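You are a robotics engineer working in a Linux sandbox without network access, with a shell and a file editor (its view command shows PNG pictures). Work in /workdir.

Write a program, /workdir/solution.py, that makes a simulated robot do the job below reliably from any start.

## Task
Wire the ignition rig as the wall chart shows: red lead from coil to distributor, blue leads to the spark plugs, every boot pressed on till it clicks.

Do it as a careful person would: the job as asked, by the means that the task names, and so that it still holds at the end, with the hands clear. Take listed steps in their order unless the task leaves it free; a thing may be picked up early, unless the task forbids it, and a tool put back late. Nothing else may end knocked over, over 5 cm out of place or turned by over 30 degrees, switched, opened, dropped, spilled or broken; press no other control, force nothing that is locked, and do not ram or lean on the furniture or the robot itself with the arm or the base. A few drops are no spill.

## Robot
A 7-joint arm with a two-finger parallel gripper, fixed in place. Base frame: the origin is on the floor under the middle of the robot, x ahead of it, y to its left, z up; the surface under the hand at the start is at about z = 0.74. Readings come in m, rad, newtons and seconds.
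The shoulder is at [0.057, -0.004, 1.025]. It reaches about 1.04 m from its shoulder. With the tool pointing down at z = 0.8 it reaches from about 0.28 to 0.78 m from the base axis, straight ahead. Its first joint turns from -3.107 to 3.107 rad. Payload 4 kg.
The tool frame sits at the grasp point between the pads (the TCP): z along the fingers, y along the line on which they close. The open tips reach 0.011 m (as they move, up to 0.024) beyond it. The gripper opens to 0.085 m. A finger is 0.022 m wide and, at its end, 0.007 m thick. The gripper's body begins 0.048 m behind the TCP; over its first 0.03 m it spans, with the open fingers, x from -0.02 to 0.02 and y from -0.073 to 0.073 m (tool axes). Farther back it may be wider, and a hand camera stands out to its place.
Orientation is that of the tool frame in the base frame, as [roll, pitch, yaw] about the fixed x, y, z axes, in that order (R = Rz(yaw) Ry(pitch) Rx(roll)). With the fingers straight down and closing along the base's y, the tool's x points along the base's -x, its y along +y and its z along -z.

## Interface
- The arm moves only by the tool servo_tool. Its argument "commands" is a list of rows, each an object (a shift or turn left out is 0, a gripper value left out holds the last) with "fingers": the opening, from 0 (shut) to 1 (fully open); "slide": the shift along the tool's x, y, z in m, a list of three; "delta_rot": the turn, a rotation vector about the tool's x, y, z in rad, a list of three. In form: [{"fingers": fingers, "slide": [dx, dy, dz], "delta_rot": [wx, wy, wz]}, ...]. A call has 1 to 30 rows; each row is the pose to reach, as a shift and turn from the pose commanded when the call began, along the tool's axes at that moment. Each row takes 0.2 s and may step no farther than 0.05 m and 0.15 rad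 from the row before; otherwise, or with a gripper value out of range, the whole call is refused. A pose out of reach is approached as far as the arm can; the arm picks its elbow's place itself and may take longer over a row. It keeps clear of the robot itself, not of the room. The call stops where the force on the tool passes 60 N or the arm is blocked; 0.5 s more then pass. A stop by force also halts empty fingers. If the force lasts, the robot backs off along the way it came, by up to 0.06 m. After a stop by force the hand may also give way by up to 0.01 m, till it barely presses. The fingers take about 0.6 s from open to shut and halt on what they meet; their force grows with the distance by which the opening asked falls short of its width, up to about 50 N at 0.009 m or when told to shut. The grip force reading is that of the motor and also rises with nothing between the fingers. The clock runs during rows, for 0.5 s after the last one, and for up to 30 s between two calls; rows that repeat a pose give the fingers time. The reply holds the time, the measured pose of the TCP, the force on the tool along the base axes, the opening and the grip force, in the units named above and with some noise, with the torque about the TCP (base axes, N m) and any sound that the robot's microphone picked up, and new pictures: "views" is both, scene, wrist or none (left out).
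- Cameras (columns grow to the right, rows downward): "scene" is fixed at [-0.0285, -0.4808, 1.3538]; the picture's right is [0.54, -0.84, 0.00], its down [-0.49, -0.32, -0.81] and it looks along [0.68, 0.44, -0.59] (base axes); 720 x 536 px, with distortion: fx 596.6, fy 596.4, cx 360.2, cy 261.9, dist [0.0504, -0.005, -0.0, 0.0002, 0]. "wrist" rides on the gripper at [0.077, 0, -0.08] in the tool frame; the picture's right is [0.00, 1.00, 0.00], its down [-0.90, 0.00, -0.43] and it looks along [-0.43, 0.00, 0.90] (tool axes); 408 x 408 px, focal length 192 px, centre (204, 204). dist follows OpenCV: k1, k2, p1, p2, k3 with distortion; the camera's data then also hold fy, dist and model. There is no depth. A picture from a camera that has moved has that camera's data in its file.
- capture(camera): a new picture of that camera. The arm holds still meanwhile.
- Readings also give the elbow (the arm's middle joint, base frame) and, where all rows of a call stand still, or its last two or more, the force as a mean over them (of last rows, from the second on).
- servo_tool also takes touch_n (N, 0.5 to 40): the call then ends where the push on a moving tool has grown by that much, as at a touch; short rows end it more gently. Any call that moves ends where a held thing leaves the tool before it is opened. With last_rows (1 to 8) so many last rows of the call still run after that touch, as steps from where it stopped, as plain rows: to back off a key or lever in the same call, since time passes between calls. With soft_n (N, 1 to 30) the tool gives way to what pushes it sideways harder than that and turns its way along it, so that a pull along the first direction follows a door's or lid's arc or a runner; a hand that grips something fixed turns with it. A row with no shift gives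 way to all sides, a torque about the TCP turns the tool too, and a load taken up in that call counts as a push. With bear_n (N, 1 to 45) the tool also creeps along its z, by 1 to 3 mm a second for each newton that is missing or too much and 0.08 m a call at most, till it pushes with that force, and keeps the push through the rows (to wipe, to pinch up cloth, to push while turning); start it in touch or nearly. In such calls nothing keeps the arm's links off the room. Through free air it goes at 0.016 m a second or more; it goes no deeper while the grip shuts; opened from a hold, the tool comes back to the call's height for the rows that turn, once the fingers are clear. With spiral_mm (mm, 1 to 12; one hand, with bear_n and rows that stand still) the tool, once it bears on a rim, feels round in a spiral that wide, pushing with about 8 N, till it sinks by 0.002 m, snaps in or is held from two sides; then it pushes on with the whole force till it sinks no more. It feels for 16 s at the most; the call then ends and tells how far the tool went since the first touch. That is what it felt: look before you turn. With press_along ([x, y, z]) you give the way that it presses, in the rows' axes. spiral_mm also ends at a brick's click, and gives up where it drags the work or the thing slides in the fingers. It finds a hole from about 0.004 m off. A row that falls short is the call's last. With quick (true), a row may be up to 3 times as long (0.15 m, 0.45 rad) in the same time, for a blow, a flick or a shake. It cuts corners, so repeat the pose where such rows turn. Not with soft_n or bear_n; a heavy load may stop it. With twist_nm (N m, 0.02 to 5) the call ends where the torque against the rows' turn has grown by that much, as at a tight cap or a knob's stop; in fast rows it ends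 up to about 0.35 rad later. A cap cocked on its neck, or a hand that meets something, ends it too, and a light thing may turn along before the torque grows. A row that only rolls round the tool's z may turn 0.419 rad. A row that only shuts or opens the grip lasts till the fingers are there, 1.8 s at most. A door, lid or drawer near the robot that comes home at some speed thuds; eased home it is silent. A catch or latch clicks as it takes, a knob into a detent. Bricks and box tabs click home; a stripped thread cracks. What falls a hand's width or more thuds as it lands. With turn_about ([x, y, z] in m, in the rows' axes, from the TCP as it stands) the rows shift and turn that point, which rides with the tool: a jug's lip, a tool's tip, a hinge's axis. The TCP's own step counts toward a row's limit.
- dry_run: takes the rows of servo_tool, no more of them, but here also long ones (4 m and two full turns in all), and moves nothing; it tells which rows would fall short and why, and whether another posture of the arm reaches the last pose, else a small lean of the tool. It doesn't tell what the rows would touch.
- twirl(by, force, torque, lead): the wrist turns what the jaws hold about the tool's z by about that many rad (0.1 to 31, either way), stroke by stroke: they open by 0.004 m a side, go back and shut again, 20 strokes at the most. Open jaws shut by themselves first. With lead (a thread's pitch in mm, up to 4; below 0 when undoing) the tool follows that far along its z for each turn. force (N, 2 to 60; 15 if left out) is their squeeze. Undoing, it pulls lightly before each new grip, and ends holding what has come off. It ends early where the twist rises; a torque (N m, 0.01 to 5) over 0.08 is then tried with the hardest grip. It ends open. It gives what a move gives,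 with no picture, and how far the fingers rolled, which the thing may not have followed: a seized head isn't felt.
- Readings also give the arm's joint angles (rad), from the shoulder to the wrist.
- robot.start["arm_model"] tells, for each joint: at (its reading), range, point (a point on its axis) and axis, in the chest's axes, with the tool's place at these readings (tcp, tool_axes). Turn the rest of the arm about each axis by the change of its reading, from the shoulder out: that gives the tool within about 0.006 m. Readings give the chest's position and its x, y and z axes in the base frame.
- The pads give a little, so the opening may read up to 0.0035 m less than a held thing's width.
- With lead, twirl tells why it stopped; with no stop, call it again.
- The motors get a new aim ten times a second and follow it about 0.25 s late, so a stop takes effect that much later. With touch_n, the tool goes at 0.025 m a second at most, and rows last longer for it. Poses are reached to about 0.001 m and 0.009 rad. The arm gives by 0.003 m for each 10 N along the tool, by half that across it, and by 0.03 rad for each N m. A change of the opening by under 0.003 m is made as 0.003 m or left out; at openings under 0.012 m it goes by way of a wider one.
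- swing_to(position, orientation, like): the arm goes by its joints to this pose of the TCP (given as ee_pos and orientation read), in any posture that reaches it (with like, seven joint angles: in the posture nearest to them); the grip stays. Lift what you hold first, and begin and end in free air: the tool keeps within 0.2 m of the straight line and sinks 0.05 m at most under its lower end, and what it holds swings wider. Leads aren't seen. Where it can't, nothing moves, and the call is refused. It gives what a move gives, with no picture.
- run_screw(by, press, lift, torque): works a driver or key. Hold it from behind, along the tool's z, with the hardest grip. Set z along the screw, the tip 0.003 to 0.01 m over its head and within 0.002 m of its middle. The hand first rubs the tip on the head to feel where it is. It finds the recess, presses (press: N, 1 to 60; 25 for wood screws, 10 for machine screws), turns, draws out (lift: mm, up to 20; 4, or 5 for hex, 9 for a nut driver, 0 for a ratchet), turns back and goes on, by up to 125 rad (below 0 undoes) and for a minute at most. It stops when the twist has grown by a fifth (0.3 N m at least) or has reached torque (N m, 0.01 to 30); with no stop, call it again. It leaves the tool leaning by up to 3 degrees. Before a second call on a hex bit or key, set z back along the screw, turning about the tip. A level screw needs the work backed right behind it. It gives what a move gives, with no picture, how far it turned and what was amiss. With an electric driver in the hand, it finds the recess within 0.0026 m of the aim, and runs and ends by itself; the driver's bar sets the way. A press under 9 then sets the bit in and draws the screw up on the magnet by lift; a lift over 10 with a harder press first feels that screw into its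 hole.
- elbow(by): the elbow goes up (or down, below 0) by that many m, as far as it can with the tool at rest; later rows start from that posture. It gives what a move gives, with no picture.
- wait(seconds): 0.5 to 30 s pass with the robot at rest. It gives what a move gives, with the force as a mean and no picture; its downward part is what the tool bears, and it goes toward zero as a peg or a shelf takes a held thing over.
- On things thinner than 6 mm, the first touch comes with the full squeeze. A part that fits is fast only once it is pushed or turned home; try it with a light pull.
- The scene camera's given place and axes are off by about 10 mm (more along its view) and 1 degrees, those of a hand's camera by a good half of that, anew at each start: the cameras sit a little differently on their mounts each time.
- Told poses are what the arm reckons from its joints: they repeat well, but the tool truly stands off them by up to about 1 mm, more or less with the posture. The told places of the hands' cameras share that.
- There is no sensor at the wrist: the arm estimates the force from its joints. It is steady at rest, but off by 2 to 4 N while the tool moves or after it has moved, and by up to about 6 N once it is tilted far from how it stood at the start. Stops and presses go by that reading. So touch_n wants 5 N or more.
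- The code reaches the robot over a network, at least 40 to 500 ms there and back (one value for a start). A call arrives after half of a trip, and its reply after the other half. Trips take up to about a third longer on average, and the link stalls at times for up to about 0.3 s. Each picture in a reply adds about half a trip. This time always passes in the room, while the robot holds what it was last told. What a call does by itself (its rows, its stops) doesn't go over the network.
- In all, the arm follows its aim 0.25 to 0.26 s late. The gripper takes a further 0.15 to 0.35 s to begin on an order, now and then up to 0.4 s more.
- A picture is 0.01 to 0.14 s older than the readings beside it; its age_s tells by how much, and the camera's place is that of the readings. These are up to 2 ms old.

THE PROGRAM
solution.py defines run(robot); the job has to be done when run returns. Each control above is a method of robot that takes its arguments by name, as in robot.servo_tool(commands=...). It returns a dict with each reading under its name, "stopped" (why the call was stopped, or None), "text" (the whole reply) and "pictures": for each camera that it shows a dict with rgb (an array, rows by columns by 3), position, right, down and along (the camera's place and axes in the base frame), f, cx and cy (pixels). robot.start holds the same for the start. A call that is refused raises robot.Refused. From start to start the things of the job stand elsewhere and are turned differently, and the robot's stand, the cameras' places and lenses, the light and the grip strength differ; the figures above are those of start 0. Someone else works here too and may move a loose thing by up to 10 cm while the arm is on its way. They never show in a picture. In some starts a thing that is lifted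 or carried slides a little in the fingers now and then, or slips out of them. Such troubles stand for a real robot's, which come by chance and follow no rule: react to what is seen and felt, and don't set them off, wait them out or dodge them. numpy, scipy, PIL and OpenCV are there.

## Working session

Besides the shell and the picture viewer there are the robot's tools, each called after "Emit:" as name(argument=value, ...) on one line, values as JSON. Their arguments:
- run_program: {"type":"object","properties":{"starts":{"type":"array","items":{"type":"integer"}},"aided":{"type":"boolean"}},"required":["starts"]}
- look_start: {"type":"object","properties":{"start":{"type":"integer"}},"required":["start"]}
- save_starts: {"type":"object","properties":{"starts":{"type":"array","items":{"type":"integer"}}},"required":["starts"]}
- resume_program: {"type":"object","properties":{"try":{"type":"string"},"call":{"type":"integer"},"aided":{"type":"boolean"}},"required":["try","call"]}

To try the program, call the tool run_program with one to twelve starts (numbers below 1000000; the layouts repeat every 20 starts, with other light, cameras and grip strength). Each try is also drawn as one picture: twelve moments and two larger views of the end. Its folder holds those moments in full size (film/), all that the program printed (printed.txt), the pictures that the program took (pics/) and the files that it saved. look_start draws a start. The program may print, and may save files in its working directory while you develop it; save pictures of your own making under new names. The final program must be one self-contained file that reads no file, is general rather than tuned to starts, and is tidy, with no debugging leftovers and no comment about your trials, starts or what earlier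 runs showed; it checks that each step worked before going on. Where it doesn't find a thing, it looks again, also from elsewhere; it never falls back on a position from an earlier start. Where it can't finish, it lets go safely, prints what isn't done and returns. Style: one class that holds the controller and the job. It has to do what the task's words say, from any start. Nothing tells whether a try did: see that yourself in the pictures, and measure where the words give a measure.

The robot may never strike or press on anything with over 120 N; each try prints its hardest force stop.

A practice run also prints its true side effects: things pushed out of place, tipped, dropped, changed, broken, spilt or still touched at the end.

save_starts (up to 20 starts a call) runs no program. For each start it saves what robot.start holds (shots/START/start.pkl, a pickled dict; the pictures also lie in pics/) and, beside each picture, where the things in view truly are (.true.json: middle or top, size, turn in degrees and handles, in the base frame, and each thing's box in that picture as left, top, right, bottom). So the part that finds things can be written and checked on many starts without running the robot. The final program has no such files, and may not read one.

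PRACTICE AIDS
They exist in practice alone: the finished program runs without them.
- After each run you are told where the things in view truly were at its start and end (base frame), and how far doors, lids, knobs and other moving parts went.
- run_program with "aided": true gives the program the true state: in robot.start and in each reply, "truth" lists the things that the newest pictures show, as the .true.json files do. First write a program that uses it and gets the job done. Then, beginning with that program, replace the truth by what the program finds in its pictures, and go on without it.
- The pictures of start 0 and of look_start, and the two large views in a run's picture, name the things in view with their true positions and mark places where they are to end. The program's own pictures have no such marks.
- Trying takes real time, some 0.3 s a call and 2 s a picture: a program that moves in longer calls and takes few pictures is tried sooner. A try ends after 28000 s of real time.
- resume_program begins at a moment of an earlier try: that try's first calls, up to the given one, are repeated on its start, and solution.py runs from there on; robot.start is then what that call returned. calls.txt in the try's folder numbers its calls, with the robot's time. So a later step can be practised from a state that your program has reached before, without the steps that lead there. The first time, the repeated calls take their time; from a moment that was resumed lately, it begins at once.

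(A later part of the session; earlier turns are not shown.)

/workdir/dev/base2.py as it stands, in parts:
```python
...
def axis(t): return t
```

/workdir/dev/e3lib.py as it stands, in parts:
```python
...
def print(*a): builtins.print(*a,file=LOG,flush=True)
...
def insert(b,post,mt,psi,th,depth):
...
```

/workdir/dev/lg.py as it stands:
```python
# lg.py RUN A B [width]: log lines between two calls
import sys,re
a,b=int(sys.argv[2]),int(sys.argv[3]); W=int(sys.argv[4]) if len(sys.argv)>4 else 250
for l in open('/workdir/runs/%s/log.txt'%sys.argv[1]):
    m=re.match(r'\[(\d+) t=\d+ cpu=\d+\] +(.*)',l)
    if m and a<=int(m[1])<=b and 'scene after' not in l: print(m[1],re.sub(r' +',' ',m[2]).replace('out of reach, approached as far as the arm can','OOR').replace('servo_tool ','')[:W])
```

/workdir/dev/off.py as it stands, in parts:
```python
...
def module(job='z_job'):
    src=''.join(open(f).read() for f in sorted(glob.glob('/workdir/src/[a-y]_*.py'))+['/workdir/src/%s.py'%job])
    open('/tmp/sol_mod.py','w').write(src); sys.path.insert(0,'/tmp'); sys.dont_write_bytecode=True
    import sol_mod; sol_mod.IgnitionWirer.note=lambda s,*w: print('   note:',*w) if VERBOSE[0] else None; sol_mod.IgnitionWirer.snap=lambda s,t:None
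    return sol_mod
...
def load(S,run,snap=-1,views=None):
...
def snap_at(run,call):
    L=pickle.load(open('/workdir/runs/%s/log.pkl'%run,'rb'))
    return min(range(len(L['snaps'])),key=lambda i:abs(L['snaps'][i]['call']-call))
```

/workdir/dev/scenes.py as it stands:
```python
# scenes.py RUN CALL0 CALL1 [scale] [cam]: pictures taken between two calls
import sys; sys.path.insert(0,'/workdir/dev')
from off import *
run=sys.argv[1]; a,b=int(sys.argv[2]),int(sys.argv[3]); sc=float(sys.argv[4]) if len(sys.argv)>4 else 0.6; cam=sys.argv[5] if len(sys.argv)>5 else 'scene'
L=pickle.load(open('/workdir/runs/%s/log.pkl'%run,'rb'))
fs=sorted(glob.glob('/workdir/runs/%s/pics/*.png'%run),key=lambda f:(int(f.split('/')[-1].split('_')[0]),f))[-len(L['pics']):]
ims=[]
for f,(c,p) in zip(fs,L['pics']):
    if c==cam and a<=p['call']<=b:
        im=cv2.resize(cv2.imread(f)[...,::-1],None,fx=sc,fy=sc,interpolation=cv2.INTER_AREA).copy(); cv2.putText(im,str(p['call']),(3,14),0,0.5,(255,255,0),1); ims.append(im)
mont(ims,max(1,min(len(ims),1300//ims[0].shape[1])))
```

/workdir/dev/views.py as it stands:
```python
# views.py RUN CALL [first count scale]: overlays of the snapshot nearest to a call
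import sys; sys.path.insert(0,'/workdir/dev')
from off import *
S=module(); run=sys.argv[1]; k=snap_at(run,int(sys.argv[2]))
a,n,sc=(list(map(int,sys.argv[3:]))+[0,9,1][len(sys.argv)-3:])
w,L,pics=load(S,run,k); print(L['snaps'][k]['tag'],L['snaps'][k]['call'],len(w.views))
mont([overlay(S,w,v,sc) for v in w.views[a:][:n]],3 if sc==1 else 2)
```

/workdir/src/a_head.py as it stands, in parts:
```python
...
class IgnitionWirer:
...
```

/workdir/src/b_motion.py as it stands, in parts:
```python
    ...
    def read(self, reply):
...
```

```bash
cd /workdir && cp solution.py dev/solution_018.py && python3 dev/sum.py 018
```

```text
018_start40 ('420', '922', '110') surveys 11 | 46:coil(r1.31 f4) 82:C(r0.47 f10) 124:T1(r0.61 f13) 165:P1(r0.71 f27) 205:T2(r0.66 f14) 244:P2(r0.88 f18) 285:T3(r1.76 f8) 324:P3(r0.48 f16) 362:T4(r1.24 f13) 402:P4(r0.32 f15)
018_start41 ('748', '1838', '326') surveys 51 | 33:move(blue boot g4.97) 86:move(blue boot g8.33) 138:coil(r0.55 f12) 178:C(r0.42 f12) 216:T1(r0.64 f8) 257:P1(r0.53 f18) 265:unw 299:T2(r1.77 f8) 344:move(blue pinch g1.38) 348:TROUBLE the cord is not where it was 384:move(blue boot g3.08) 388:TROUBLE the boot is not where it was 423:move(blue boot g0.88) 480:move(blue pinch g1.67) 486:TROUBLE the lead is not between the fingers 522:move(blue pinch g1.82) 525:TROUBLE the cord is not where it was 559:move(blue pinch g1.0) 568:TROUBLE the lead is not between the fingers 605:move(blue pinch g1.85) 609:TROUBLE the cord is not where it was 646:move(blue pinch g1.86) 649:TROUBLE the cord is not where it was 690:move(blue boot g-0.09) 744:move(blue pinch g0.63) 747:TROUBLE the cord is not where it was
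018_start42 ('632', '1537', '196') surveys 25 | 29:move(red pinch g5.06) 43:unw 99:coil(r1.16 f15) 135:C(r0.43 f6) 174:unw 198:T1(r0.69 f7) 241:P1(r1.08 f18) 277:T2(r2.29 f12) 311:TROUBLE the lead is not between the fingers 350:P2(r0.43 f19) 369:move(blue boot g1.51) 421:T3(r1.76 f9) 461:move(blue pinch g2.16) 514:P3(r0.38 f15) 562:T4 NOCLICK(r3.32 f50) 569:T4(r3.32 f10) 613:P4(r2.02 f29)
018_start46 ('578', '1458', '159') surveys 18 | 32:move(red pinch g4.31) 79:coil(r1.01 f14) 119:C(r0.68 f7) 124:unw 163:T1(r0.66 f16) 202:P1(r0.68 f17) 220:move(blue boot g5.65) 273:T2(r1.35 f13) 312:P2(r0.58 f22) 332:move(blue boot g1.11) 380:T3(r1.89 f7) 418:P3(r0.3 f15) 449:! :  in row 3: held thing left tool; commanded pose is now measured one [-0 450:TROUBLE the lead is not between the fingers 468:move(blue boot g1.23) 517:T4(r1.17 f7) 560:P4(r0.48 f22)
018_start49 ('492', '1213', '140') surveys 14 | 24:move(red boot g6.9) 72:coil(r1.36 f9) 84:unw 120:C(r0.77 f9) 159:T1(r0.67 f17) 179:seat tower 1 -0.21605489549728116 0.47747543750199084 [-0.0004 -0.0002 200:P1(r0.51 f16) 238:T2(r1.03 f18) 279:P2(r0.43 f23) 289:unw 300:move(blue boot g2.76) 352:T3(r2.46 f12) 358:! out of reach, approached as far as arm can: row 9 (row 9: joint 4, 6 at i 394:P3(r0.36 f19) 436:T4(r2.59 f21) 474:P4(r0.41 f21)
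018_start53 ('481', '1308', '127') surveys 13 | 25:move(red pinch g3.86) 73:coil(r0.29 f13) 79:! out of reach, approached as far as arm can: row 3 (row 3: arm is stretche 115:C(r0.59 f11) 153:T1(r0.64 f14) 192:P1(r0.83 f17) 211:seat coil -0.5873477750212991 0.039983256930799016 [ 0.0034  0.0006 -0 234:T2(r0.76 f13) 274:P2(r0.86 f18) 284:unw 315:T3(r2.08 f9) 352:P3(r0.41 f17) 370:move(blue boot g7.74) 401:seat plug 3 0.485351420283989 0.5101971902738726 [-0.0007  0.0005  0.0 423:T4(r1.59 f13) 462:P4(r0.37 f18)
018_start55 ('536', '1359', '150') surveys 17 | 29:move(red pinch g5.52) 83:coil(r0.59 f14) 120:C(r0.46 f12) 162:T1(r0.64 f10) 204:P1(r0.67 f18) 212:unw 247:TROUBLE a move was refused: row 1 steps farther than a row can; nothin 291:T2(r0.82 f11) 334:P2(r0.71 f21) 353:unw 374:T3(r1.63 f12) 414:P3(r0.41 f16) 453:T4(r1.22 f10) 471:seat coil -0.35265639772621743 0.009406888877602798 [-0.0038  0.0019 - 512:P4(r0.89 f17) 517:unw
018_start58 ('757', '1742', '268') surveys 37 | 26:move(red pinch g4.08) 97:coil(r1.09 f12) 160:C(r0.66 f10) 165:unw 186:move(blue boot g5.29) 217:seat coil -0.25139056519618225 0.047603079055676345 [-0.004   0.0027 - 221:seat coil -0.25139056519618225 0.047603079055676345 [-0.004   0.0027 - 241:T1(r0.48 f8) 286:P1(r0.45 f17) 305:move(blue pinch g5.79) 331:seat coil -0.3468183757857988 -0.053674072877998 [ 0.0021 -0.0027 -0.0 336:seat coil -0.3468183757857988 -0.053674072877998 [ 0.0021 -0.0027 -0.0 367:TROUBLE the lead caught on its way 429:T2(r1.74 f22) 465:! :  in row 5: held thing left tool; commanded pose is now measured one [0. 466:TROUBLE the lead is not between the fingers 501:seat coil -0.3273972494811137 -0.014129339905264549 [-0.0002  0.0009 - 505:seat coil -0.3273972494811137 -0.014129339905264549 [-0.0002  0.0009 - 526:P2(r0.49 f14) 545:move(blue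 pinch g2.61) 591:T3(r2.69 f7) 610:seat coil -0.7889447272585485 0.0635108675450517 [ 0.0034  0.0032 -0.0 628:P3(r0.35 f15) 646:seat coil -0.5851593974202755 -0.00021848247468678195 [ 0.0033 -0.0017 646:move(blue boot g1.88) 678:seat coil -0.34045457667885604 -0.15626651184888396 [-0.0027 -0.0024 - 698:T4(r1.92 f12) 718:seat centre tower -0.2313588716642598 0.12535860808223345 [-0.0001 -0. 738:P4(r0.39 f18) 757:seat coil -0.26967451424798683 0.022821435249446825 [ 0.0046  0.0023 - 757:seat centre tower -0.4566315317193818 0.05960028119988997 [-0.001   0.
```

View /workdir/runs/018_start41/film.png

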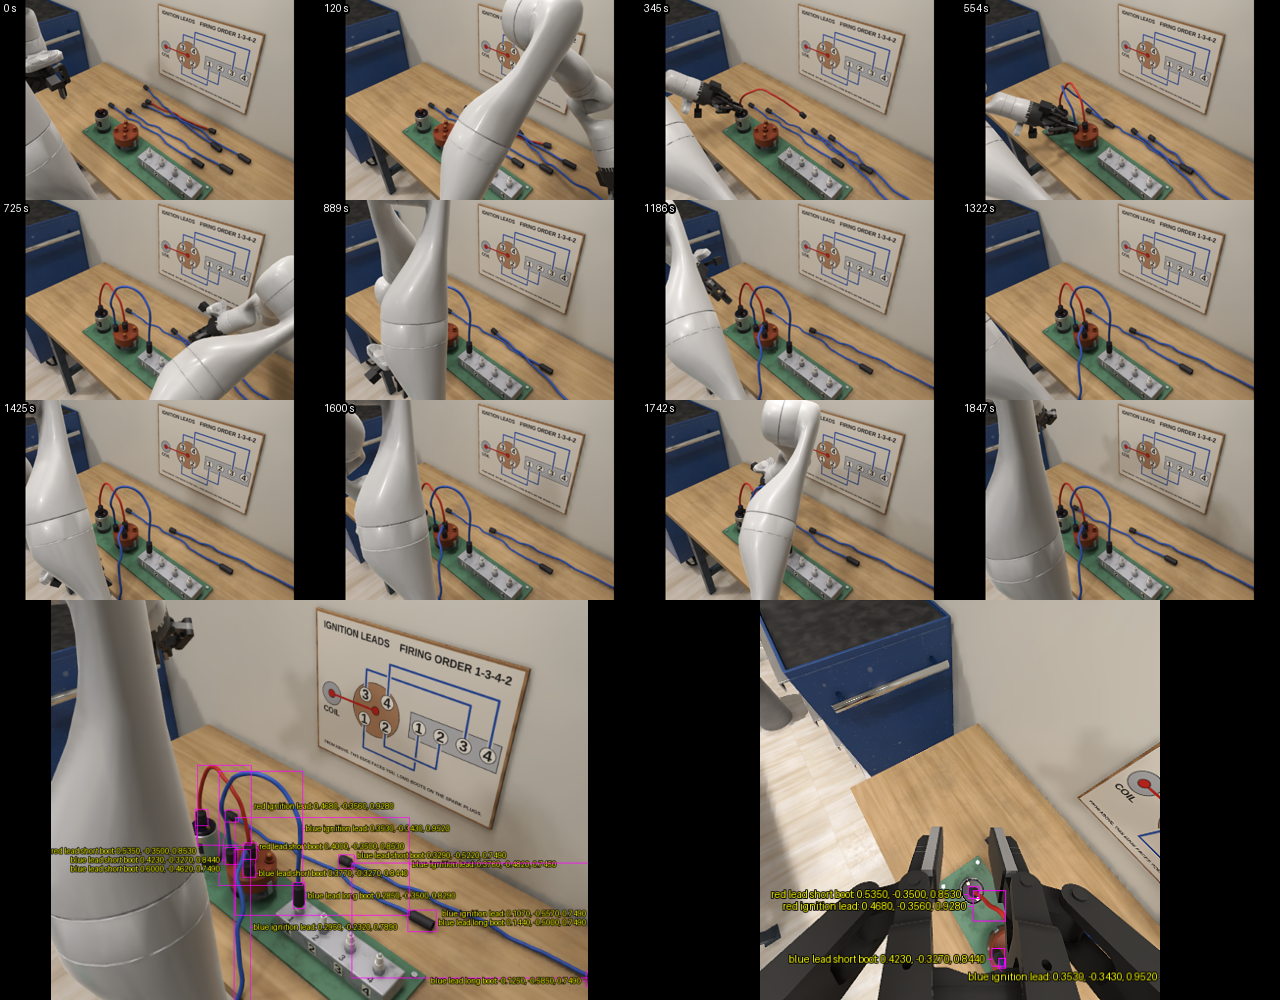

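```bash
cd /workdir && python3 dev/lg.py 018_start41 262 430 210 | grep -v 'route\|scene after' | head -70; python3 dev/scenes.py 018_start41 280 360 0.55
```

```text
265 UNWIND [-0.3 0.4 -0.4 1.9 -2.1 -1.5 -0.2]
268 swung [-0.6 0.2 0. 1.6 -0. 0.5 0. ] [-0.2433 -0.0043 1.159 ]
279 leads [('red', 0.52, ['coil', 'centre tower']), ('blue', 0.61, ['tower 1', 'plug 1']), ('blue', 0.79, [0.6, 0.87]), ('blue', 0.76, [0.85, 0.66]), ('blue', 0.74, [0.91, 0.25])] 10
279 plan tower 2 [-0.0022 0.1741 0.7491] [-0.9833 0.1817 0.0051] risk 1.71 grip 1.67 slant 60.0 side 1.0 depth 0.005 gap 0.036 e0 160.0 e1 [-100.] spin [100.] swing 24.0
279 plan tower 2 [-0.2246 0.1362 0.749 ] [-0.9989 -0.0463 0. ] risk 0.65 grip 0.64 slant 60.0 side 1.0 depth 0.0075 gap 0.036 e0 -177.0 e1 [-100.] spin [77.] swing 31.0
279 plan tower 2 [0.0685 0.1881 0.7517] [-0.9924 -0.0017 0.1231] risk 1.64 grip 1.61 slant 50.0 side 1.0 depth 0.005 gap 0.028 e0 170.0 e1 [-100.] spin [90.] swing 24.0
279 choice [0.0685 0.1881 0.7517] [(1.0, 0.0), (-0.1, 4.0), (0.9, 0.0)]
284 refit 0.63 there 0.59 moved 1.2 turned 7.0 doubt 0.23
284 plan tower 2 [0.0685 0.1893 0.7496] [-0.9982 0.0529 0.0286] risk 1.77 grip 1.73 slant 50.0 side 1.0 depth 0.005 gap 0.028 e0 167.0 e1 [-100.] spin [93.] swing 24.0
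286 refit 0.76 there 0.59 moved 0.4 turned 1.2 doubt 0.21
288 at boot [-0.1 0.5 0.3] [0.9 0.5 1.5] [-1.9 1.1 -0.5 1.3 -0.4 0.9 1.7]
289 closed 0.0185 52.7 [1. 0.5 1.6]
297 felt tower 2 [-1. -1.8 4.2] [0.0009, 0.003, -0.0076] [ 1.9 -0.3 -0.4] it sank and bears again, or is h
299 pressed tower 2 True [-1.2 -2. 0.2] [ 3.8 -3.4 7.9] 0.0182
318 leads [('red', 0.58, ['coil', 'centre tower']), ('blue', 0.61, ['tower 1', 'plug 1']), ('blue', 0.03, ['tower 2', -1.03]), ('blue', 0.81, [0.74, 0.85]), ('blue', 0.8, [0.61, 0.89])] 10
323 leads [('red', 0.58, ['coil', 'centre tower']), ('blue', 0.61, ['tower 1', 'plug 1']), ('blue', 0.03, ['tower 2', -0.82]), ('blue', 0.8, [0.67, 0.89]), ('blue', 0.79, [0.77, 0.85])] 10
338 leads [('red', 0.56, ['coil', 'centre tower']), ('blue', 0.6, ['tower 1', 'plug 1']), ('blue', 0.11, ['tower 2', -0.83]), ('blue', 0.82, [0.86, 0.81]), ('blue', 0.8, [0.86, 0.61])] 10
344 leads [('red', 0.56, ['coil', 'centre tower']), ('blue', 0.62, ['tower 1', 'plug 1']), ('blue', 0.09, ['tower 2', -0.8]), ('blue', 0.81, [0.79, 0.79]), ('blue', 0.81, [0.86, 0.65])] 10
344 plan plug 2 [ 0.0272 -0.2491 0.6393] [ 0.5697 -0.0848 -0.8175] risk inf grip inf slant 28.0 side 1.0 depth 0.005 gap 0.036 e0 -8.0 e1 [] spin [] swing 81.0
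344 choice [ 0.0272 -0.2491 0.6393] [(inf, 0.0)]
344 move? gain 1.38 before 8.45 blue [ 0.0272 -0.2491 0.6393] overhang 0.061 risk 1.34 gap 0.024 slant 80.0 depth 0.002 to [-0.32 0.112] [-0.0444 -0.0226]
344 relocate
348 TROUBLE the cord is not where it was
364 leads [('red', 0.57, ['coil', 'centre tower']), ('blue', 0.54, ['tower 1', 'plug 1']), ('blue', 0.22, ['tower 2', -1.09]), ('blue', 0.81, [0.85, 0.81]), ('blue', 0.79, [0.83, 0.88])] 10
368 leads [('red', 0.57, ['coil', 'centre tower']), ('blue', 0.56, ['tower 1', 'plug 1']), ('blue', -0.06, ['tower 2', -1.25]), ('blue', 0.81, [0.89, 0.85]), ('blue', 0.8, [0.79, 0.8])] 10
380 leads [('red', 0.53, ['coil', 'centre tower']), ('blue', 0.6, ['tower 1', 'plug 1']), ('blue', -0.08, ['tower 2', -0.68]), ('blue', 0.8, [0.82, 0.81]), ('blue', 0.79, [0.82, 0.55])] 10
384 leads [('red', 0.55, ['coil', 'centre tower']), ('blue', 0.6, ['tower 1', 'plug 1']), ('blue', -0.01, ['tower 2', -0.77]), ('blue', 0.81, [0.61, 0.78]), ('blue', 0.79, [0.79, 0.81])] 10
384 plan plug 2 [ 0.0109 -0.172 0.8153] [-0.0821 0.2438 0.9663] risk inf grip inf slant 28.0 side 1.0 depth 0.005 gap 0.036 e0 108.0 e1 [] spin [] swing 78.0
384 choice [ 0.0109 -0.172 0.8153] [(inf, 0.0)]
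384 move? gain 3.08 before 8.47 blue [ 0.0109 -0.172 0.8153] overhang 0.0 risk 0.37 gap 0.036 slant 90.0 depth 0.011 to [0.2 0.112] [-0.0444 -0.0226]
384 relocate
388 refit -1.28 there -1.47 moved 0.0 turned 0.0 doubt 4.0
388 TROUBLE the boot is not where it was
402 leads [('red', 0.57, ['coil', 'centre tower']), ('blue', 0.59, ['tower 1', 'plug 1']), ('blue', 0.13, ['tower 2', -0.61]), ('blue', 0.79, [0.77, 0.75]), ('blue', 0.76, [0.79, 0.9])] 10
406 leads [('red', 0.61, ['coil', 'centre tower']), ('blue', 0.61, ['tower 1', 'plug 1']), ('blue', 0.14, ['tower 2', -0.77]), ('blue', 0.78, [0.7, 0.87]), ('blue', 0.77, [0.76, 0.75])] 10
418 leads [('red', 0.54, ['coil', 'centre tower']), ('blue', 0.62, ['tower 1', 'plug 1']), ('blue', 0.13, ['tower 2', -1.04]), ('blue', 0.79, [0.63, 0.74]), ('blue', 0.78, [0.76, 0.81])] 10
423 leads [('red', 0.58, ['coil', 'centre tower']), ('blue', 0.63, ['tower 1', 'plug 1']), ('blue', 0.2, ['tower 2', -0.69]), ('blue', 0.78, [0.61, 0.65]), ('blue', 0.75, [0.65, 0.74])] 10
423 plan plug 2 [ 0.1312 -0.1759 0.5624] [ 0.7797 0.2173 -0.5872] risk inf grip inf slant 28.0 side 1.0 depth 0.005 gap 0.036 e0 16.0 e1 [] spin [] swing 50.0
423 choice [ 0.1312 -0.1759 0.5624] [(inf, 0.0)]
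423 move? gain 0.88 before 8.45 blue [0.4788 0.0621 0.749 ] overhang 0.0 risk 0.63 gap 0.036 slant 60.0 depth 0.0075 to [0.48 0.237] [-0.0163 0.176 ]
423 relocate
429 refit 0.73 there 0.59 moved 1.9 turned 1.0 doubt 0.15
```

View /tmp/m.png

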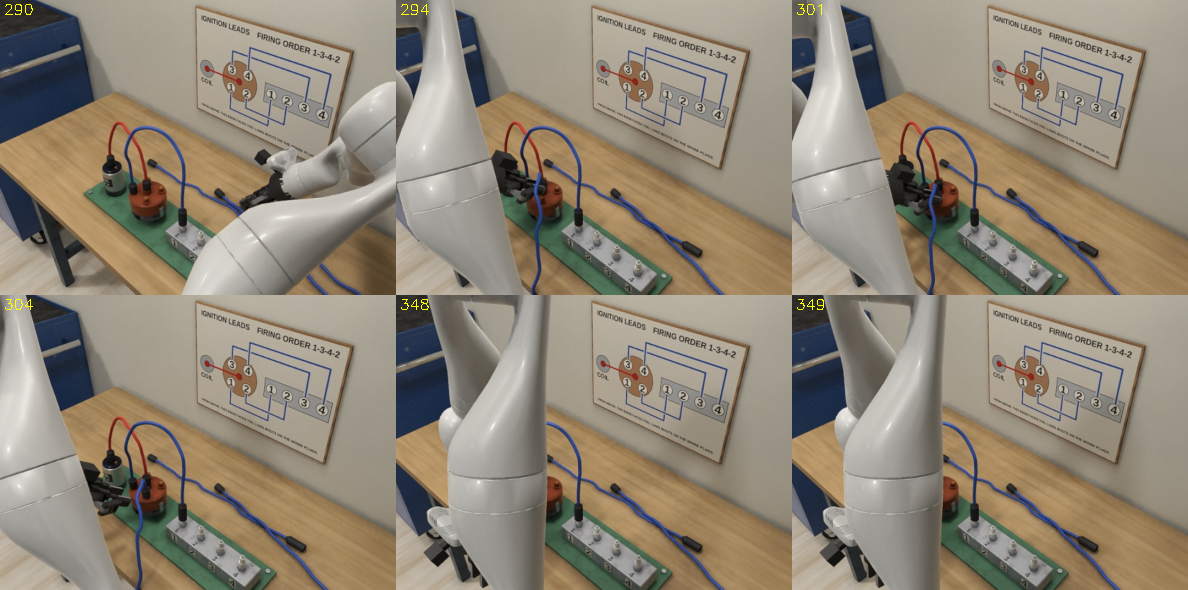

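```bash
cd /workdir && python3 dev/lg.py 018_start41 20 100 230 | grep 'move?\|bench'; python3 dev/lg.py 018_start41 289 294 200; cat > /tmp/t3.py <<'EOF'
import sys,re; sys.path.insert(0,'/workdir/dev')
from off import *
S=module()
for call in (279,344,423,480,522,605,646,744):
    w,L,_=load(S,'018_start41',snap_at('018_start41',call),views=[-1])
    for c in w.cords:
        if call==279 and not c.boots[1].post: print(call,[b.post or b.mouth.round(3) for b in c.boots], c.points[::12,:2].round(2).tolist())
        elif c.boots[0].post=='tower 2': print(call,round(c.score,2),c.points[::6].round(2).tolist())
print(w.front,w.wall,w.shoulder)
EOF
python3 /tmp/t3.py; python3 dev/views.py 018_start41 344
```

```text
33 bench -0.14799999999999985 0.3360000000000006 -0.1935516779077709 0.22035355620652047
33 move? gain 4.97 before 10.52 blue [0.1935 0.2091 0.7501] overhang 0.0 risk 0.87 gap 0.036 slant 50.0 depth 0.005 to [0.56 0.087] [0.0777 0.2187]
86 move? gain 8.33 before 13.11 blue [0.3173 0.2237 0.749 ] overhang 0.0 risk 0.63 gap 0.036 slant 60.0 depth 0.0075 to [0.48 0.062] [-0.0057 0.1809]
289 closed 0.0185 52.7 [1. 0.5 1.6]
290 route 2.41 0.92 0.0 [-1.9 1.1 -0.5 1.3 -0.4 0.9 1.7] [-0.6 0.7 -0.5 2.1 1.4 1.2 0.5] top 0.99
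279 [array([0.479, 0.062, 0.75 ]), array([-0.002,  0.174,  0.749])] [[0.43, 0.07], [0.34, 0.1], [0.25, 0.12], [0.16, 0.15], [0.07, 0.17]]
279 [array([-0.225,  0.136,  0.749]), array([0.27 , 0.154, 0.749])] [[-0.2, 0.14], [-0.1, 0.14], [-0.01, 0.15], [0.09, 0.15], [0.18, 0.15]]
279 [array([0.068, 0.188, 0.752]), array([0.55 , 0.095, 0.749])] [[0.1, 0.19], [0.19, 0.18], [0.28, 0.16], [0.37, 0.14], [0.47, 0.12]]
344 0.09 [[-0.04, -0.02, 0.86], [-0.03, -0.04, 0.9], [0.0, -0.08, 0.89], [0.03, -0.1, 0.87], [0.05, -0.13, 0.83], [0.06, -0.14, 0.79], [0.07, -0.16, 0.74], [0.03, -0.19, 0.73], [0.01, -0.22, 0.71]]
423 0.2 [[-0.04, -0.02, 0.86], [-0.03, -0.04, 0.9], [-0.0, -0.08, 0.89], [0.03, -0.1, 0.87], [0.05, -0.13, 0.83], [0.06, -0.14, 0.79], [0.07, -0.15, 0.74], [0.07, -0.17, 0.7], [0.07, -0.17, 0.65]]
480 -0.1 [[-0.04, -0.02, 0.86], [-0.03, -0.04, 0.9], [-0.0, -0.08, 0.89], [0.03, -0.1, 0.87], [0.05, -0.13, 0.83], [0.06, -0.14, 0.79], [0.07, -0.15, 0.74], [0.08, -0.16, 0.7], [0.08, -0.17, 0.65]]
522 0.04 [[-0.04, -0.02, 0.86], [-0.03, -0.04, 0.9], [-0.0, -0.08, 0.9], [0.03, -0.1, 0.87], [0.05, -0.13, 0.83], [0.06, -0.14, 0.79], [0.06, -0.16, 0.75], [0.03, -0.18, 0.72], [0.02, -0.21, 0.68]]
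605 -0.01 [[-0.04, -0.02, 0.86], [-0.03, -0.04, 0.9], [-0.0, -0.08, 0.89], [0.03, -0.1, 0.87], [0.05, -0.12, 0.83], [0.06, -0.14, 0.79], [0.07, -0.15, 0.74], [0.05, -0.17, 0.7], [0.04, -0.2, 0.66]]
646 0.06 [[-0.04, -0.02, 0.86], [-0.03, -0.04, 0.9], [-0.0, -0.08, 0.89], [0.03, -0.1, 0.87], [0.05, -0.13, 0.83], [0.06, -0.14, 0.79], [0.07, -0.15, 0.74], [0.05, -0.18, 0.71], [0.03, -0.21, 0.68]]
744 0.2 [[-0.04, -0.02, 0.86], [-0.03, -0.04, 0.9], [-0.0, -0.08, 0.89], [0.03, -0.1, 0.87], [0.05, -0.13, 0.83], [0.06, -0.14, 0.79], [0.07, -0.15, 0.74], [0.05, -0.18, 0.71], [0.04, -0.2, 0.67]]
-0.14799999999999985 0.3360000000000006 [ 0.271  -0.3454  1.0241]
survey 344 8
```

View /tmp/m.png

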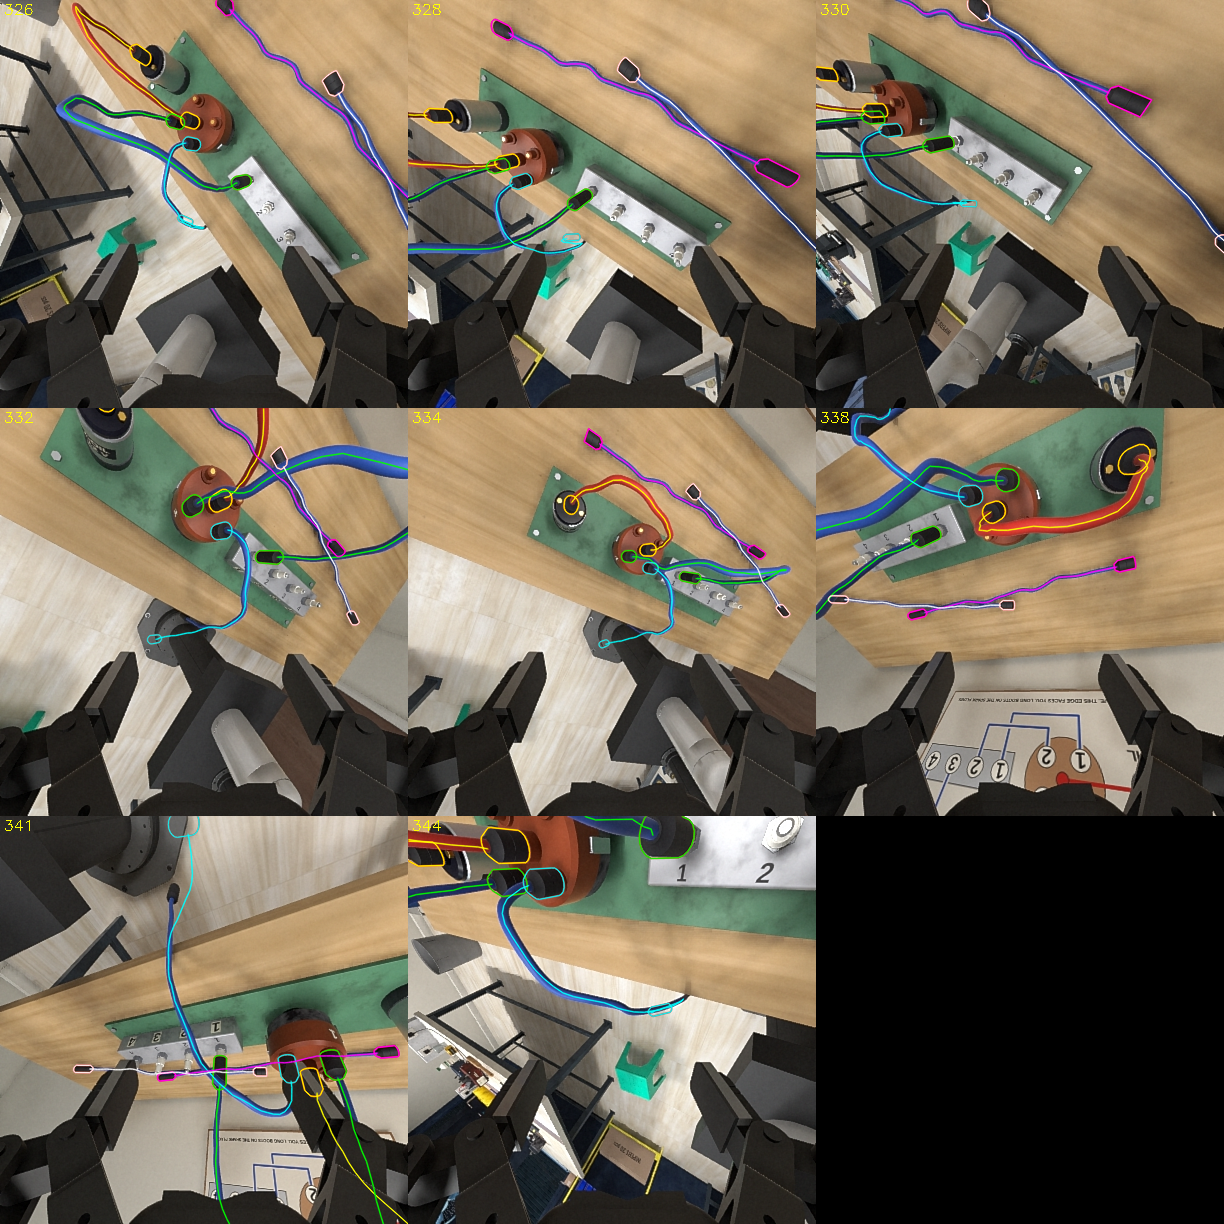

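```bash
cd /workdir && cat > dev/t_far.py <<'EOF'
# where the free end lay before and after the first boot of a blue lead went on
import sys,re; sys.path.insert(0,'/workdir/dev')
from off import *
S=module(); post=sys.argv[1]
for d in sorted(glob.glob('/workdir/runs/%s_*/log.pkl'%(sys.argv[2] if len(sys.argv)>2 else '01[4678]'))):
    run=d.split('/')[-2]; L=pickle.load(open(d,'rb')); sn=L['snaps']; txt=open(d.replace('.pkl','.txt')).read().split('\n')
    for i,s in enumerate(sn[:-1]):
        if s['tag']=='take '+post and post in sn[i+1]['seated']:
            pl=[l for l in txt if l.startswith('[') and int(l[1:].split()[0])<=s['call'] and ' plan '+post in l][-1]
            m=np.array(pl.split('[')[2].split(']')[0].split(),float)
            c=min(((np.linalg.norm(b.mouth-m),k,j) for k,c in enumerate(s['model'][0]) for j,b in enumerate(c.boots)))
            far=s['model'][0][c[1]].boots[1-c[2]].mouth
            j=i+1
            while sn[j+1]['tag']=='survey': j+=1
            aft=[c for c in sn[j]['model'][0] if c.boots[0].post==post][0].boots[1]
            rt=[l for l in txt if l.startswith('[') and s['call']<int(l[1:].split()[0])<s['call']+14 and ' route ' in l][1]
            print(run[:3],run[9:],'from',m[:2].round(2),'far',far[:2].round(2),'->',aft.mouth.round(2),'az %.1f'%aft.axis[2],'front %.2f'%s['front'],'sh',S.IgnitionWirer.__init__ and '',' '.join(pl.split('e1')[1].split()),'risk',rt.split('route')[1].split()[1],'top',rt.split()[-1])
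EOF
python3 dev/t_far.py 'tower 2'; for p in 1 3 4; do python3 dev/t_far.py "tower $p" | awk -F'->' '{print $2}' | tr -d '[]' | awk -v p=$p '{printf "%s ", $2} END{print "<- tower " p}'; done
```

```text
<- tower 1
<- tower 3
<- tower 4Traceback (most recent call last):
  File "/workdir/dev/t_far.py", line 16, in <module>
    rt=[l for l in txt if l.startswith('[') and s['call']<int(l[1:].split()[0])<s['call']+14 and ' route ' in l][1]
       ~~~~~~~~~~~~~~~~~~~~~~~~~~~~~~~~~~~~~~~~~~~~~~~~~~~~~~~~~~~~~~~~~~~~~~~~~~~~~~~~~~~~~~~~~~~~~~~~~~~~~~~~~^^^
IndexError: list index out of range
Traceback (most recent call last):
  File "/workdir/dev/t_far.py", line 16, in <module>
    rt=[l for l in txt if l.startswith('[') and s['call']<int(l[1:].split()[0])<s['call']+14 and ' route ' in l][1]
       ~~~~~~~~~~~~~~~~~~~~~~~~~~~~~~~~~~~~~~~~~~~~~~~~~~~~~~~~~~~~~~~~~~~~~~~~~~~~~~~~~~~~~~~~~~~~~~~~~~~~~~~~~^^^
IndexError: list index out of range
Traceback (most recent call last):
  File "/workdir/dev/t_far.py", line 16, in <module>
    rt=[l for l in txt if l.startswith('[') and s['call']<int(l[1:].split()[0])<s['call']+14 and ' route ' in l][1]
       ~~~~~~~~~~~~~~~~~~~~~~~~~~~~~~~~~~~~~~~~~~~~~~~~~~~~~~~~~~~~~~~~~~~~~~~~~~~~~~~~~~~~~~~~~~~~~~~~~~~~~~~~~^^^
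IndexError: list index out of range
Traceback (most recent call last):
  File "/workdir/dev/t_far.py", line 16, in <module>
    rt=[l for l in txt if l.startswith('[') and s['call']<int(l[1:].split()[0])<s['call']+14 and ' route ' in l][1]
       ~~~~~~~~~~~~~~~~~~~~~~~~~~~~~~~~~~~~~~~~~~~~~~~~~~~~~~~~~~~~~~~~~~~~~~~~~~~~~~~~~~~~~~~~~~~~~~~~~~~~~~~~~^^^
IndexError: list index out of range
```

```bash
cd /workdir && sed -i "s/and ' route ' in l\]\[1\]/and ' route ' in l][1:2]; rt=rt[0] if rt else 'route - - -'/" dev/t_far.py && python3 dev/t_far.py 'tower 2' | sed 's/ sh //; s/  */ /g'; for p in 1 3 4; do python3 dev/t_far.py "tower $p" | awk -F'->' '{print $2}' | tr -d '[]' | awk -v p=$p '{printf "%s ", $2} END{print "<- tower " p}'; done
```

```text
014 1 from [-0.31 0.11] far [0.19 0.11] -> [0.03 0.1 0.75] az -0.3 front -0.15 [-100.] spin [80.] swing 35.0 risk - top -
014 13 from [-0.18 0.18] far [0.31 0.21] -> [0.12 0.1 0.75] az -0.9 front -0.15 [-90.] spin [84.] swing 34.0 risk 1.45 top 1.01
014 15 from [-0.12 0.14] far [0.37 0.16] -> [0.09 0.06 0.75] az -0.8 front -0.15 [-100.] spin [77.] swing 24.0 risk - top -
014 18 from [-0.17 0.19] far [0.3 0.08] -> [0.12 0.06 0.75] az -1.0 front -0.15 [-90.] spin [115.] swing 32.0 risk - top -
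014 2 from [-0.01 0.18] far [0.48 0.16] -> [0.09 0.15 0.74] az -0.9 front -0.15 [-100.] spin [103.] swing 22.0 risk - top -
014 4 from [-0.2 0.21] far [0.29 0.24] -> [0.18 0.14 0.74] az -0.8 front -0.15 [-100.] spin [75.] swing 37.0 risk - top -
016 20 from [-0.28 0.21] far [0.21 0.26] -> [-0.21 0.18 0.75] az -0.7 front -0.15 [-100.] spin [74.] swing 48.0 risk - top -
016 23 from [-0.28 0.11] far [0.21 0.1 ] -> [0.12 0.11 0.75] az -0.7 front -0.15 [-100.] spin [80.] swing 31.0 risk - top -
016 26 from [-0.29 0.19] far [0.2 0.25] -> [0.04 0.2 0.74] az -1.0 front -0.15 [-90.] spin [82.] swing 47.0 risk - top -
016 27 from [0.08 0.2 ] far [0.56 0.1 ] -> [ 0.31 -0.01 0.75] az -0.6 front -0.15 [-90.] spin [105.] swing 25.0 risk - top -
016 28 from [-0.23 0.14] far [0.26 0.15] -> [0.16 0.1 0.74] az -1.0 front -0.15 [-90.] spin [89.] swing 32.0 risk - top -
016 29 from [-0.33 0.2 ] far [0.16 0.16] -> [0. 0.14 0.74] az -1.0 front -0.15 [-80.] spin [107.] swing 55.0 risk - top -
016 30 from [-0.12 0.21] far [0.37 0.18] -> [0.26 0.13 0.75] az -0.7 front -0.15 [-100.] spin [84.] swing 32.0 risk - top -
016 31 from [-0.13 0.14] far [0.36 0.18] -> [0.01 0.23 0.74] az -1.0 front -0.15 [-100.] spin [77.] swing 23.0 risk - top -
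016 31 from [-0.17 0.16] far [0.3 0.29] -> [0.04 0.19 0.75] az -0.5 front -0.15 [-100.] spin [52.] swing 30.0 risk - top -
016 32 from [-0.29 0.1 ] far [0.2 0.08] -> [0.04 0.13 0.74] az -1.0 front -0.15 [-100.] spin [78.] swing 30.0 risk - top -
017 34 from [-0.33 0.17] far [0.17 0.18] -> [0.11 0.15 0.75] az -0.8 front -0.15 [-90.] spin [90.] swing 50.0 risk - top -
017 36 from [-0.23 0.13] far [0.26 0.17] -> [0.06 0.15 0.74] az -0.9 front -0.15 [-100.] spin [77.] swing 32.0 risk - top -
017 37 from [-0.29 0.11] far [0.21 0.1 ] -> [0.04 0.13 0.74] az -0.9 front -0.15 [-100.] spin [81.] swing 32.0 risk - top -
017 39 from [-0.36 0.09] far [0.13 0.1 ] -> [-0.15 0.14 0.75] az -0.5 front -0.15 [-90.] spin [71.] swing 41.0 risk - top -
017 44 from [0.12 0.21] far [ 0.56 -0.01] -> [ 0.28 -0.07 0.75] az -0.8 front -0.15 [-100.] spin [120.] swing 30.0 risk - top -
017 45 from [-0.2 0.13] far [0.29 0.16] -> [0.02 0.17 0.74] az -1.0 front -0.15 [-100.] spin [73.] swing 28.0 risk - top -
017 47 from [-0.2 0.14] far [0.3 0.12] -> [0.12 0.08 0.74] az -0.9 front -0.15 [-100.] spin [82.] swing 29.0 risk - top -
017 51 from [-0.28 0.26] far [0.2 0.33] -> [0.14 0.24 0.75] az -0.1 front -0.15 [-90.] spin [88.] swing 51.0 risk - top -
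018 40 from [-0.35 0.12] far [0.13 0.04] -> [0.13 0.09 0.75] az -0.6 front -0.15 [-100.] spin [94.] swing 37.0 risk - top -
018 41 from [0.07 0.19] far [0.55 0.09] -> [ 0.03 -0.25 0.64] az -0.8 front -0.15 [-100.] spin [93.] swing 24.0 risk - top -
018 42 from [-0.25 0.14] far [0.25 0.11] -> [0.08 0.16 0.74] az -1.0 front -0.15 [-110.] spin [63.] swing 33.0 risk - top -
018 46 from [0.06 0.25] far [0.52 0.06] -> [ 0.23 -0.08 0.75] az -0.9 front -0.15 [-90.] spin [142.] swing 33.0 risk - top -
018 49 from [-0.17 0.24] far [0.29 0.11] -> [0.03 0.2 0.74] az -1.0 front -0.15 [-100.] spin [111.] swing 40.0 risk - top -
018 53 from [-0.18 0.18] far [0.32 0.19] -> [-0.01 0.13 0.74] az -1.0 front -0.15 [-100.] spin [80.] swing 33.0 risk - top -
018 55 from [-0.24 0.23] far [0.26 0.21] -> [-0.04 0.23 0.74] az -1.0 front -0.15 [-100.] spin [77.] swing 45.0 risk - top -
018 58 from [0.19 0.2 ] far [0.66 0.15] -> [ 0.22 -0.05 0.75] az -0.9 front -0.15 [-90.] spin [87.] swing 22.0 risk - top -
0.07 0.12 0.1 0.09 0.08 0.12 0.08 0.16 0.07 0.16 0.14 0.07 0.13 0.09 0.11 0.12 0.03 0.16 0.04 0.12 0.14 0.09 0.09 0.12 0.14 0.04 0.08 0.08 0.09 0.13 0.09 <- tower 1
0.14 0.11 0.2 0.1 -0.17 0.02 0.1 0.12 0.15 0.15 0.17 0.09 0.05 0.16 0.09 0.05 0.13 0.13 0.15 -0.17 0.19 0.12 0.08 0.1 -0.18 0.1 0.1 0.1 0.13 0.12 <- tower 3
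0.15 0.11 0.3 0.08 0.25 0.25 0.1 0.09 0.05 0.06 0.16 0.18 0.08 0.07 0.1 0.19 0.23 0.23 0.21 0.09 0.04 0.15 0.13 0.16 0.14 0.05 0.13 -0.15 0.14 <- tower 4
```

```bash
cd /workdir && for p in 3 4; do python3 dev/t_far.py "tower $p" | sed 's/ sh //; s/  */ /g; s/ risk.*//' | awk -F'->' '{split($2,a,/[][ ]+/); if (a[3]<0.06) print}' ; echo; done; cat > /tmp/t4.py <<'EOF'
import sys,re; sys.path.insert(0,'/workdir/dev')
from off import *
S=module()
for d in sorted(glob.glob('/workdir/runs/01[34678]_*/log.pkl')):
    run=d.split('/')[-2]; sn=pickle.load(open(d,'rb'))['snaps']
    for i,s in enumerate(sn):
        if s['tag']=='survey':
            for c in s['model'][0]:
                for b in c.boots:
                    if not b.post and b.mouth[1]<-0.135 and not run.endswith('41'): print(run,i,s['call'],c.boots[0].post,round(c.score,2),b.mouth.round(2),round(b.quality,2),sn[i+1]['tag'])
EOF
python3 /tmp/t4.py
```

```text
014 2 from [-0.34 0.15] far [ 0.06 -0.1 ] -> [ 0.08 -0.17 0.67] az -0.9 front -0.15 [70.] spin [-94.] swing -4.0
014 4 from [0.08 0.25] far [0.51 0.01] -> [0.28 0.02 0.76] az -0.6 front -0.15 [60.] spin [-77.] swing 29.0
016 30 from [-0.36 0.14] far [0.12 0.04] -> [0.27 0.05 0.75] az -0.6 front -0.15 [70.] spin [-106.] swing 21.0
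017 34 from [-0.12 0.15] far [0.36 0.05] -> [0.27 0.05 0.75] az -0.6 front -0.15 [60.] spin [-96.] swing 17.0
017 44 from [-0.24 0.15] far [0.23 0.26] -> [-0.02 -0.17 0.64] az -1.0 front -0.15 [70.] spin [-108.] swing 24.0
018 42 from [-0.34 0.15] far [ 0.06 -0.1 ] -> [ 0.11 -0.18 0.65] az -0.5 front -0.15 [60.] spin [-105.] swing -4.0

016 26 from [-0.35 0.15] far [0.14 0.1 ] -> [0.29 0.05 0.74] az -0.9 front -0.15 [50.] spin [-122.] swing 36.0
017 47 from [0.08 0.2 ] far [0.56 0.06] -> [0.31 0.04 0.75] az -0.6 front -0.15 [50.] spin [-120.] swing 21.0
018 49 from [-0.17 0.19] far [0.32 0.19] -> [0.13 0.05 0.75] az -0.8 front -0.15 [50.] spin [-154.] swing 29.0
018 55 from [-0.26 0.13] far [0.23 0.08] -> [-0.26 -0.15 0.74] az -0.9 front -0.15 [50.] spin [-132.] swing 21.0

013_start11 2 64 coil 0.49 [-0.15 -0.23  0.83] -0.5 survey
013_start11 3 69 coil 0.55 [-0.1  -0.21  0.81] 0.43 take centre tower
014_start2 11 143 coil 0.56 [-0.17 -0.22  0.82] 0.14 survey
014_start2 12 148 coil 0.57 [-0.17 -0.22  0.82] 0.12 survey
014_start2 13 162 coil 0.51 [-0.16 -0.22  0.82] -0.34 survey
014_start2 14 166 coil 0.52 [-0.16 -0.22  0.82] -0.35 take centre tower
014_start2 36 496 tower 3 0.33 [ 0.03 -0.19  0.68] -0.37 survey
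014_start2 37 501 tower 3 0.31 [ 0.02 -0.2   0.67] -0.45 survey
014_start2 38 515 tower 3 0.42 [ 0.08 -0.16  0.65] -0.74 survey
014_start2 39 521 tower 3 0.38 [ 0.08 -0.17  0.67] -0.66 move
016_start29 7 127 coil 0.06 [-0.42 -0.15  0.86] -0.65 survey
016_start31 2 63 coil 0.52 [-0.04 -0.17  0.82] 0.39 take centre tower
017_start44 19 362 tower 3 -0.04 [-0.05 -0.19  0.69] -0.74 survey
017_start44 20 368 tower 3 0.13 [-0.04 -0.19  0.68] -0.85 survey
017_start44 21 381 tower 3 0.39 [-0.04 -0.18  0.66] -0.59 survey
017_start44 22 386 tower 3 0.4 [-0.02 -0.17  0.64] -0.48 move
017_start51 2 63 coil 0.49 [-0.11 -0.21  0.82] -0.66 survey
017_start51 3 67 coil 0.51 [-0.11 -0.21  0.81] 0.52 take centre tower
018_start42 27 439 tower 3 0.38 [ 0.04 -0.19  0.68] -0.29 survey
018_start42 28 444 tower 3 0.36 [ 0.03 -0.19  0.69] -0.53 survey
018_start42 29 457 tower 3 0.48 [ 0.1  -0.19  0.65] -0.67 survey
018_start42 30 461 tower 3 0.42 [ 0.11 -0.18  0.65] -0.46 move
018_start49 4 94 coil 0.53 [-0.22 -0.23  0.81] 0.06 survey
018_start49 5 98 coil 0.6 [-0.21 -0.23  0.82] 0.4 take centre tower
018_start53 4 95 coil 0.52 [-0.08 -0.2   0.81] 0.51 take centre tower
018_start55 25 471 tower 4 0.21 [-0.26 -0.14  0.75] -0.1 survey
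018_start55 26 475 tower 4 0.24 [-0.26 -0.15  0.74] 0.3 survey
018_start55 27 488 tower 4 0.53 [-0.26 -0.15  0.74] 0.28 take plug 4
```

```bash
cd /workdir && (python3 dev/lg.py 014_start2 521 560 200; python3 dev/lg.py 017_start44 386 425 200; python3 dev/lg.py 018_start42 461 500 200) | grep 'move?\|TROUBLE\|choice\|closed'; python3 dev/lg.py 018_start41 470 750 200 | grep 'move?\|closed\|TROUBLE\|at boot'; python3 dev/scenes.py 018_start42 461 480 0.5
```

```text
521 choice [ 0.0764 -0.1715 0.6682] [(inf, 0.0)]
521 move? gain 5.55 before 7.0 blue [ 0.0764 -0.1715 0.6682] overhang 0.14600000000000002 risk 0.17 gap 0.024 slant 80.0 depth 0.011 to [-0.36 0.162] [-0.0896 0.0226]
527 closed 0.0056 43.7 [ 0.4 -1. 2.5]
556 choice [-0.1901 0.1695 0.7453] [(0.2, 0.0)]
386 choice [-0.0198 -0.1698 0.6401] [(inf, 0.0)]
386 move? gain 2.33 before 7.0 blue [-0.0198 -0.1698 0.6401] overhang 0.14600000000000002 risk 0.97 gap 0.046 slant 90.0 depth 0.011 to [0.16 0.185] [-0.0896 0.0226]
393 closed 0.0059 43.7 [ 0.3 0.5 -0.3]
398 TROUBLE the lead caught on its way
417 choice [ 0.0742 -0.0884 0.823 ] [(-0.2, 0.0)]
461 choice [ 0.1115 -0.1838 0.6537] [(inf, 0.0)]
461 move? gain 2.16 before 7.0 blue [ 0.1115 -0.1838 0.6537] overhang 0.186 risk 0.78 gap 0.024 slant 90.0 depth 0.005 to [0.2 0.162] [-0.0896 0.0226]
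467 closed 0.0057 53.2 [ 1.4 1. -2.4]
494 choice [0.2179 0.1474 0.7461] [(-0.3, 0.0)]
480 move? gain 1.67 before 7.25 blue [ 0.053 -0.1987 0.5721] overhang 0.061 risk 2.21 gap 0.024 slant 50.0 depth 0.002 to [0.24 0.112] [-0.0444 -0.0226]
484 at boot [-0.2 0.6 -1.1] [ 2.5 -1.8 -0.8] [-0.2 0.8 -0.2 2.3 1. 0.9 -0. ]
485 closed 0.0 38.8 [ 2.5 -1.7 -0.8]
486 TROUBLE the lead is not between the fingers
522 move? gain 1.82 before 7.26 blue [ 0.0114 -0.2568 0.6118] overhang 0.061 risk 2.01 gap 0.024 slant 50.0 depth 0.002 to [0.24 0.112] [-0.0444 -0.0226]
525 TROUBLE the cord is not where it was
559 move? gain 1.0 before 7.26 blue [ 0.0923 -0.1935 0.5675] overhang 0.116 risk 2.67 gap 0.046 slant 60.0 depth 0.002 to [0.24 0.112] [-0.0444 -0.0226]
565 at boot [ 0.2 0.7 -0.9] [ 2.1 -1.3 -1.7] [-0.4 0.7 -0.2 2.3 1. 0.7 0.1]
567 closed 0.0 42.4 [ 2. -0.2 -2.2]
568 TROUBLE the lead is not between the fingers
605 move? gain 1.85 before 7.25 blue [ 0.0334 -0.2377 0.604 ] overhang 0.086 risk 1.88 gap 0.024 slant 60.0 depth 0.002 to [0.24 0.112] [-0.0444 -0.0226]
609 TROUBLE the cord is not where it was
646 move? gain 1.86 before 7.25 blue [ 0.043 -0.2343 0.611 ] overhang 0.086 risk 1.87 gap 0.024 slant 60.0 depth 0.002 to [0.24 0.112] [-0.0444 -0.0226]
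649 TROUBLE the cord is not where it was
690 move? gain -0.09 before 7.26 blue [-0.2244 0.1362 0.749 ] overhang 0.0 risk 0.58 gap 0.036 slant 50.0 depth 0.0075 to [-0.28 0.112] [0.2185 0.1511]
700 at boot [-0.2 -0.3 -0.6] [1.6 0.7 0.6] [-1.2 1.1 -0.3 1.4 -0.9 0.6 1.9]
701 closed 0.0175 52.6 [1.6 0.7 0.7]
744 move? gain 0.63 before 7.1 blue [-0.0043 -0.2526 0.6229] overhang 0.061 risk 3.18 gap 0.03 slant 70.0 depth 0.002 to [0.24 0.112] [-0.0444 -0.0226]
747 TROUBLE the cord is not where it was
```

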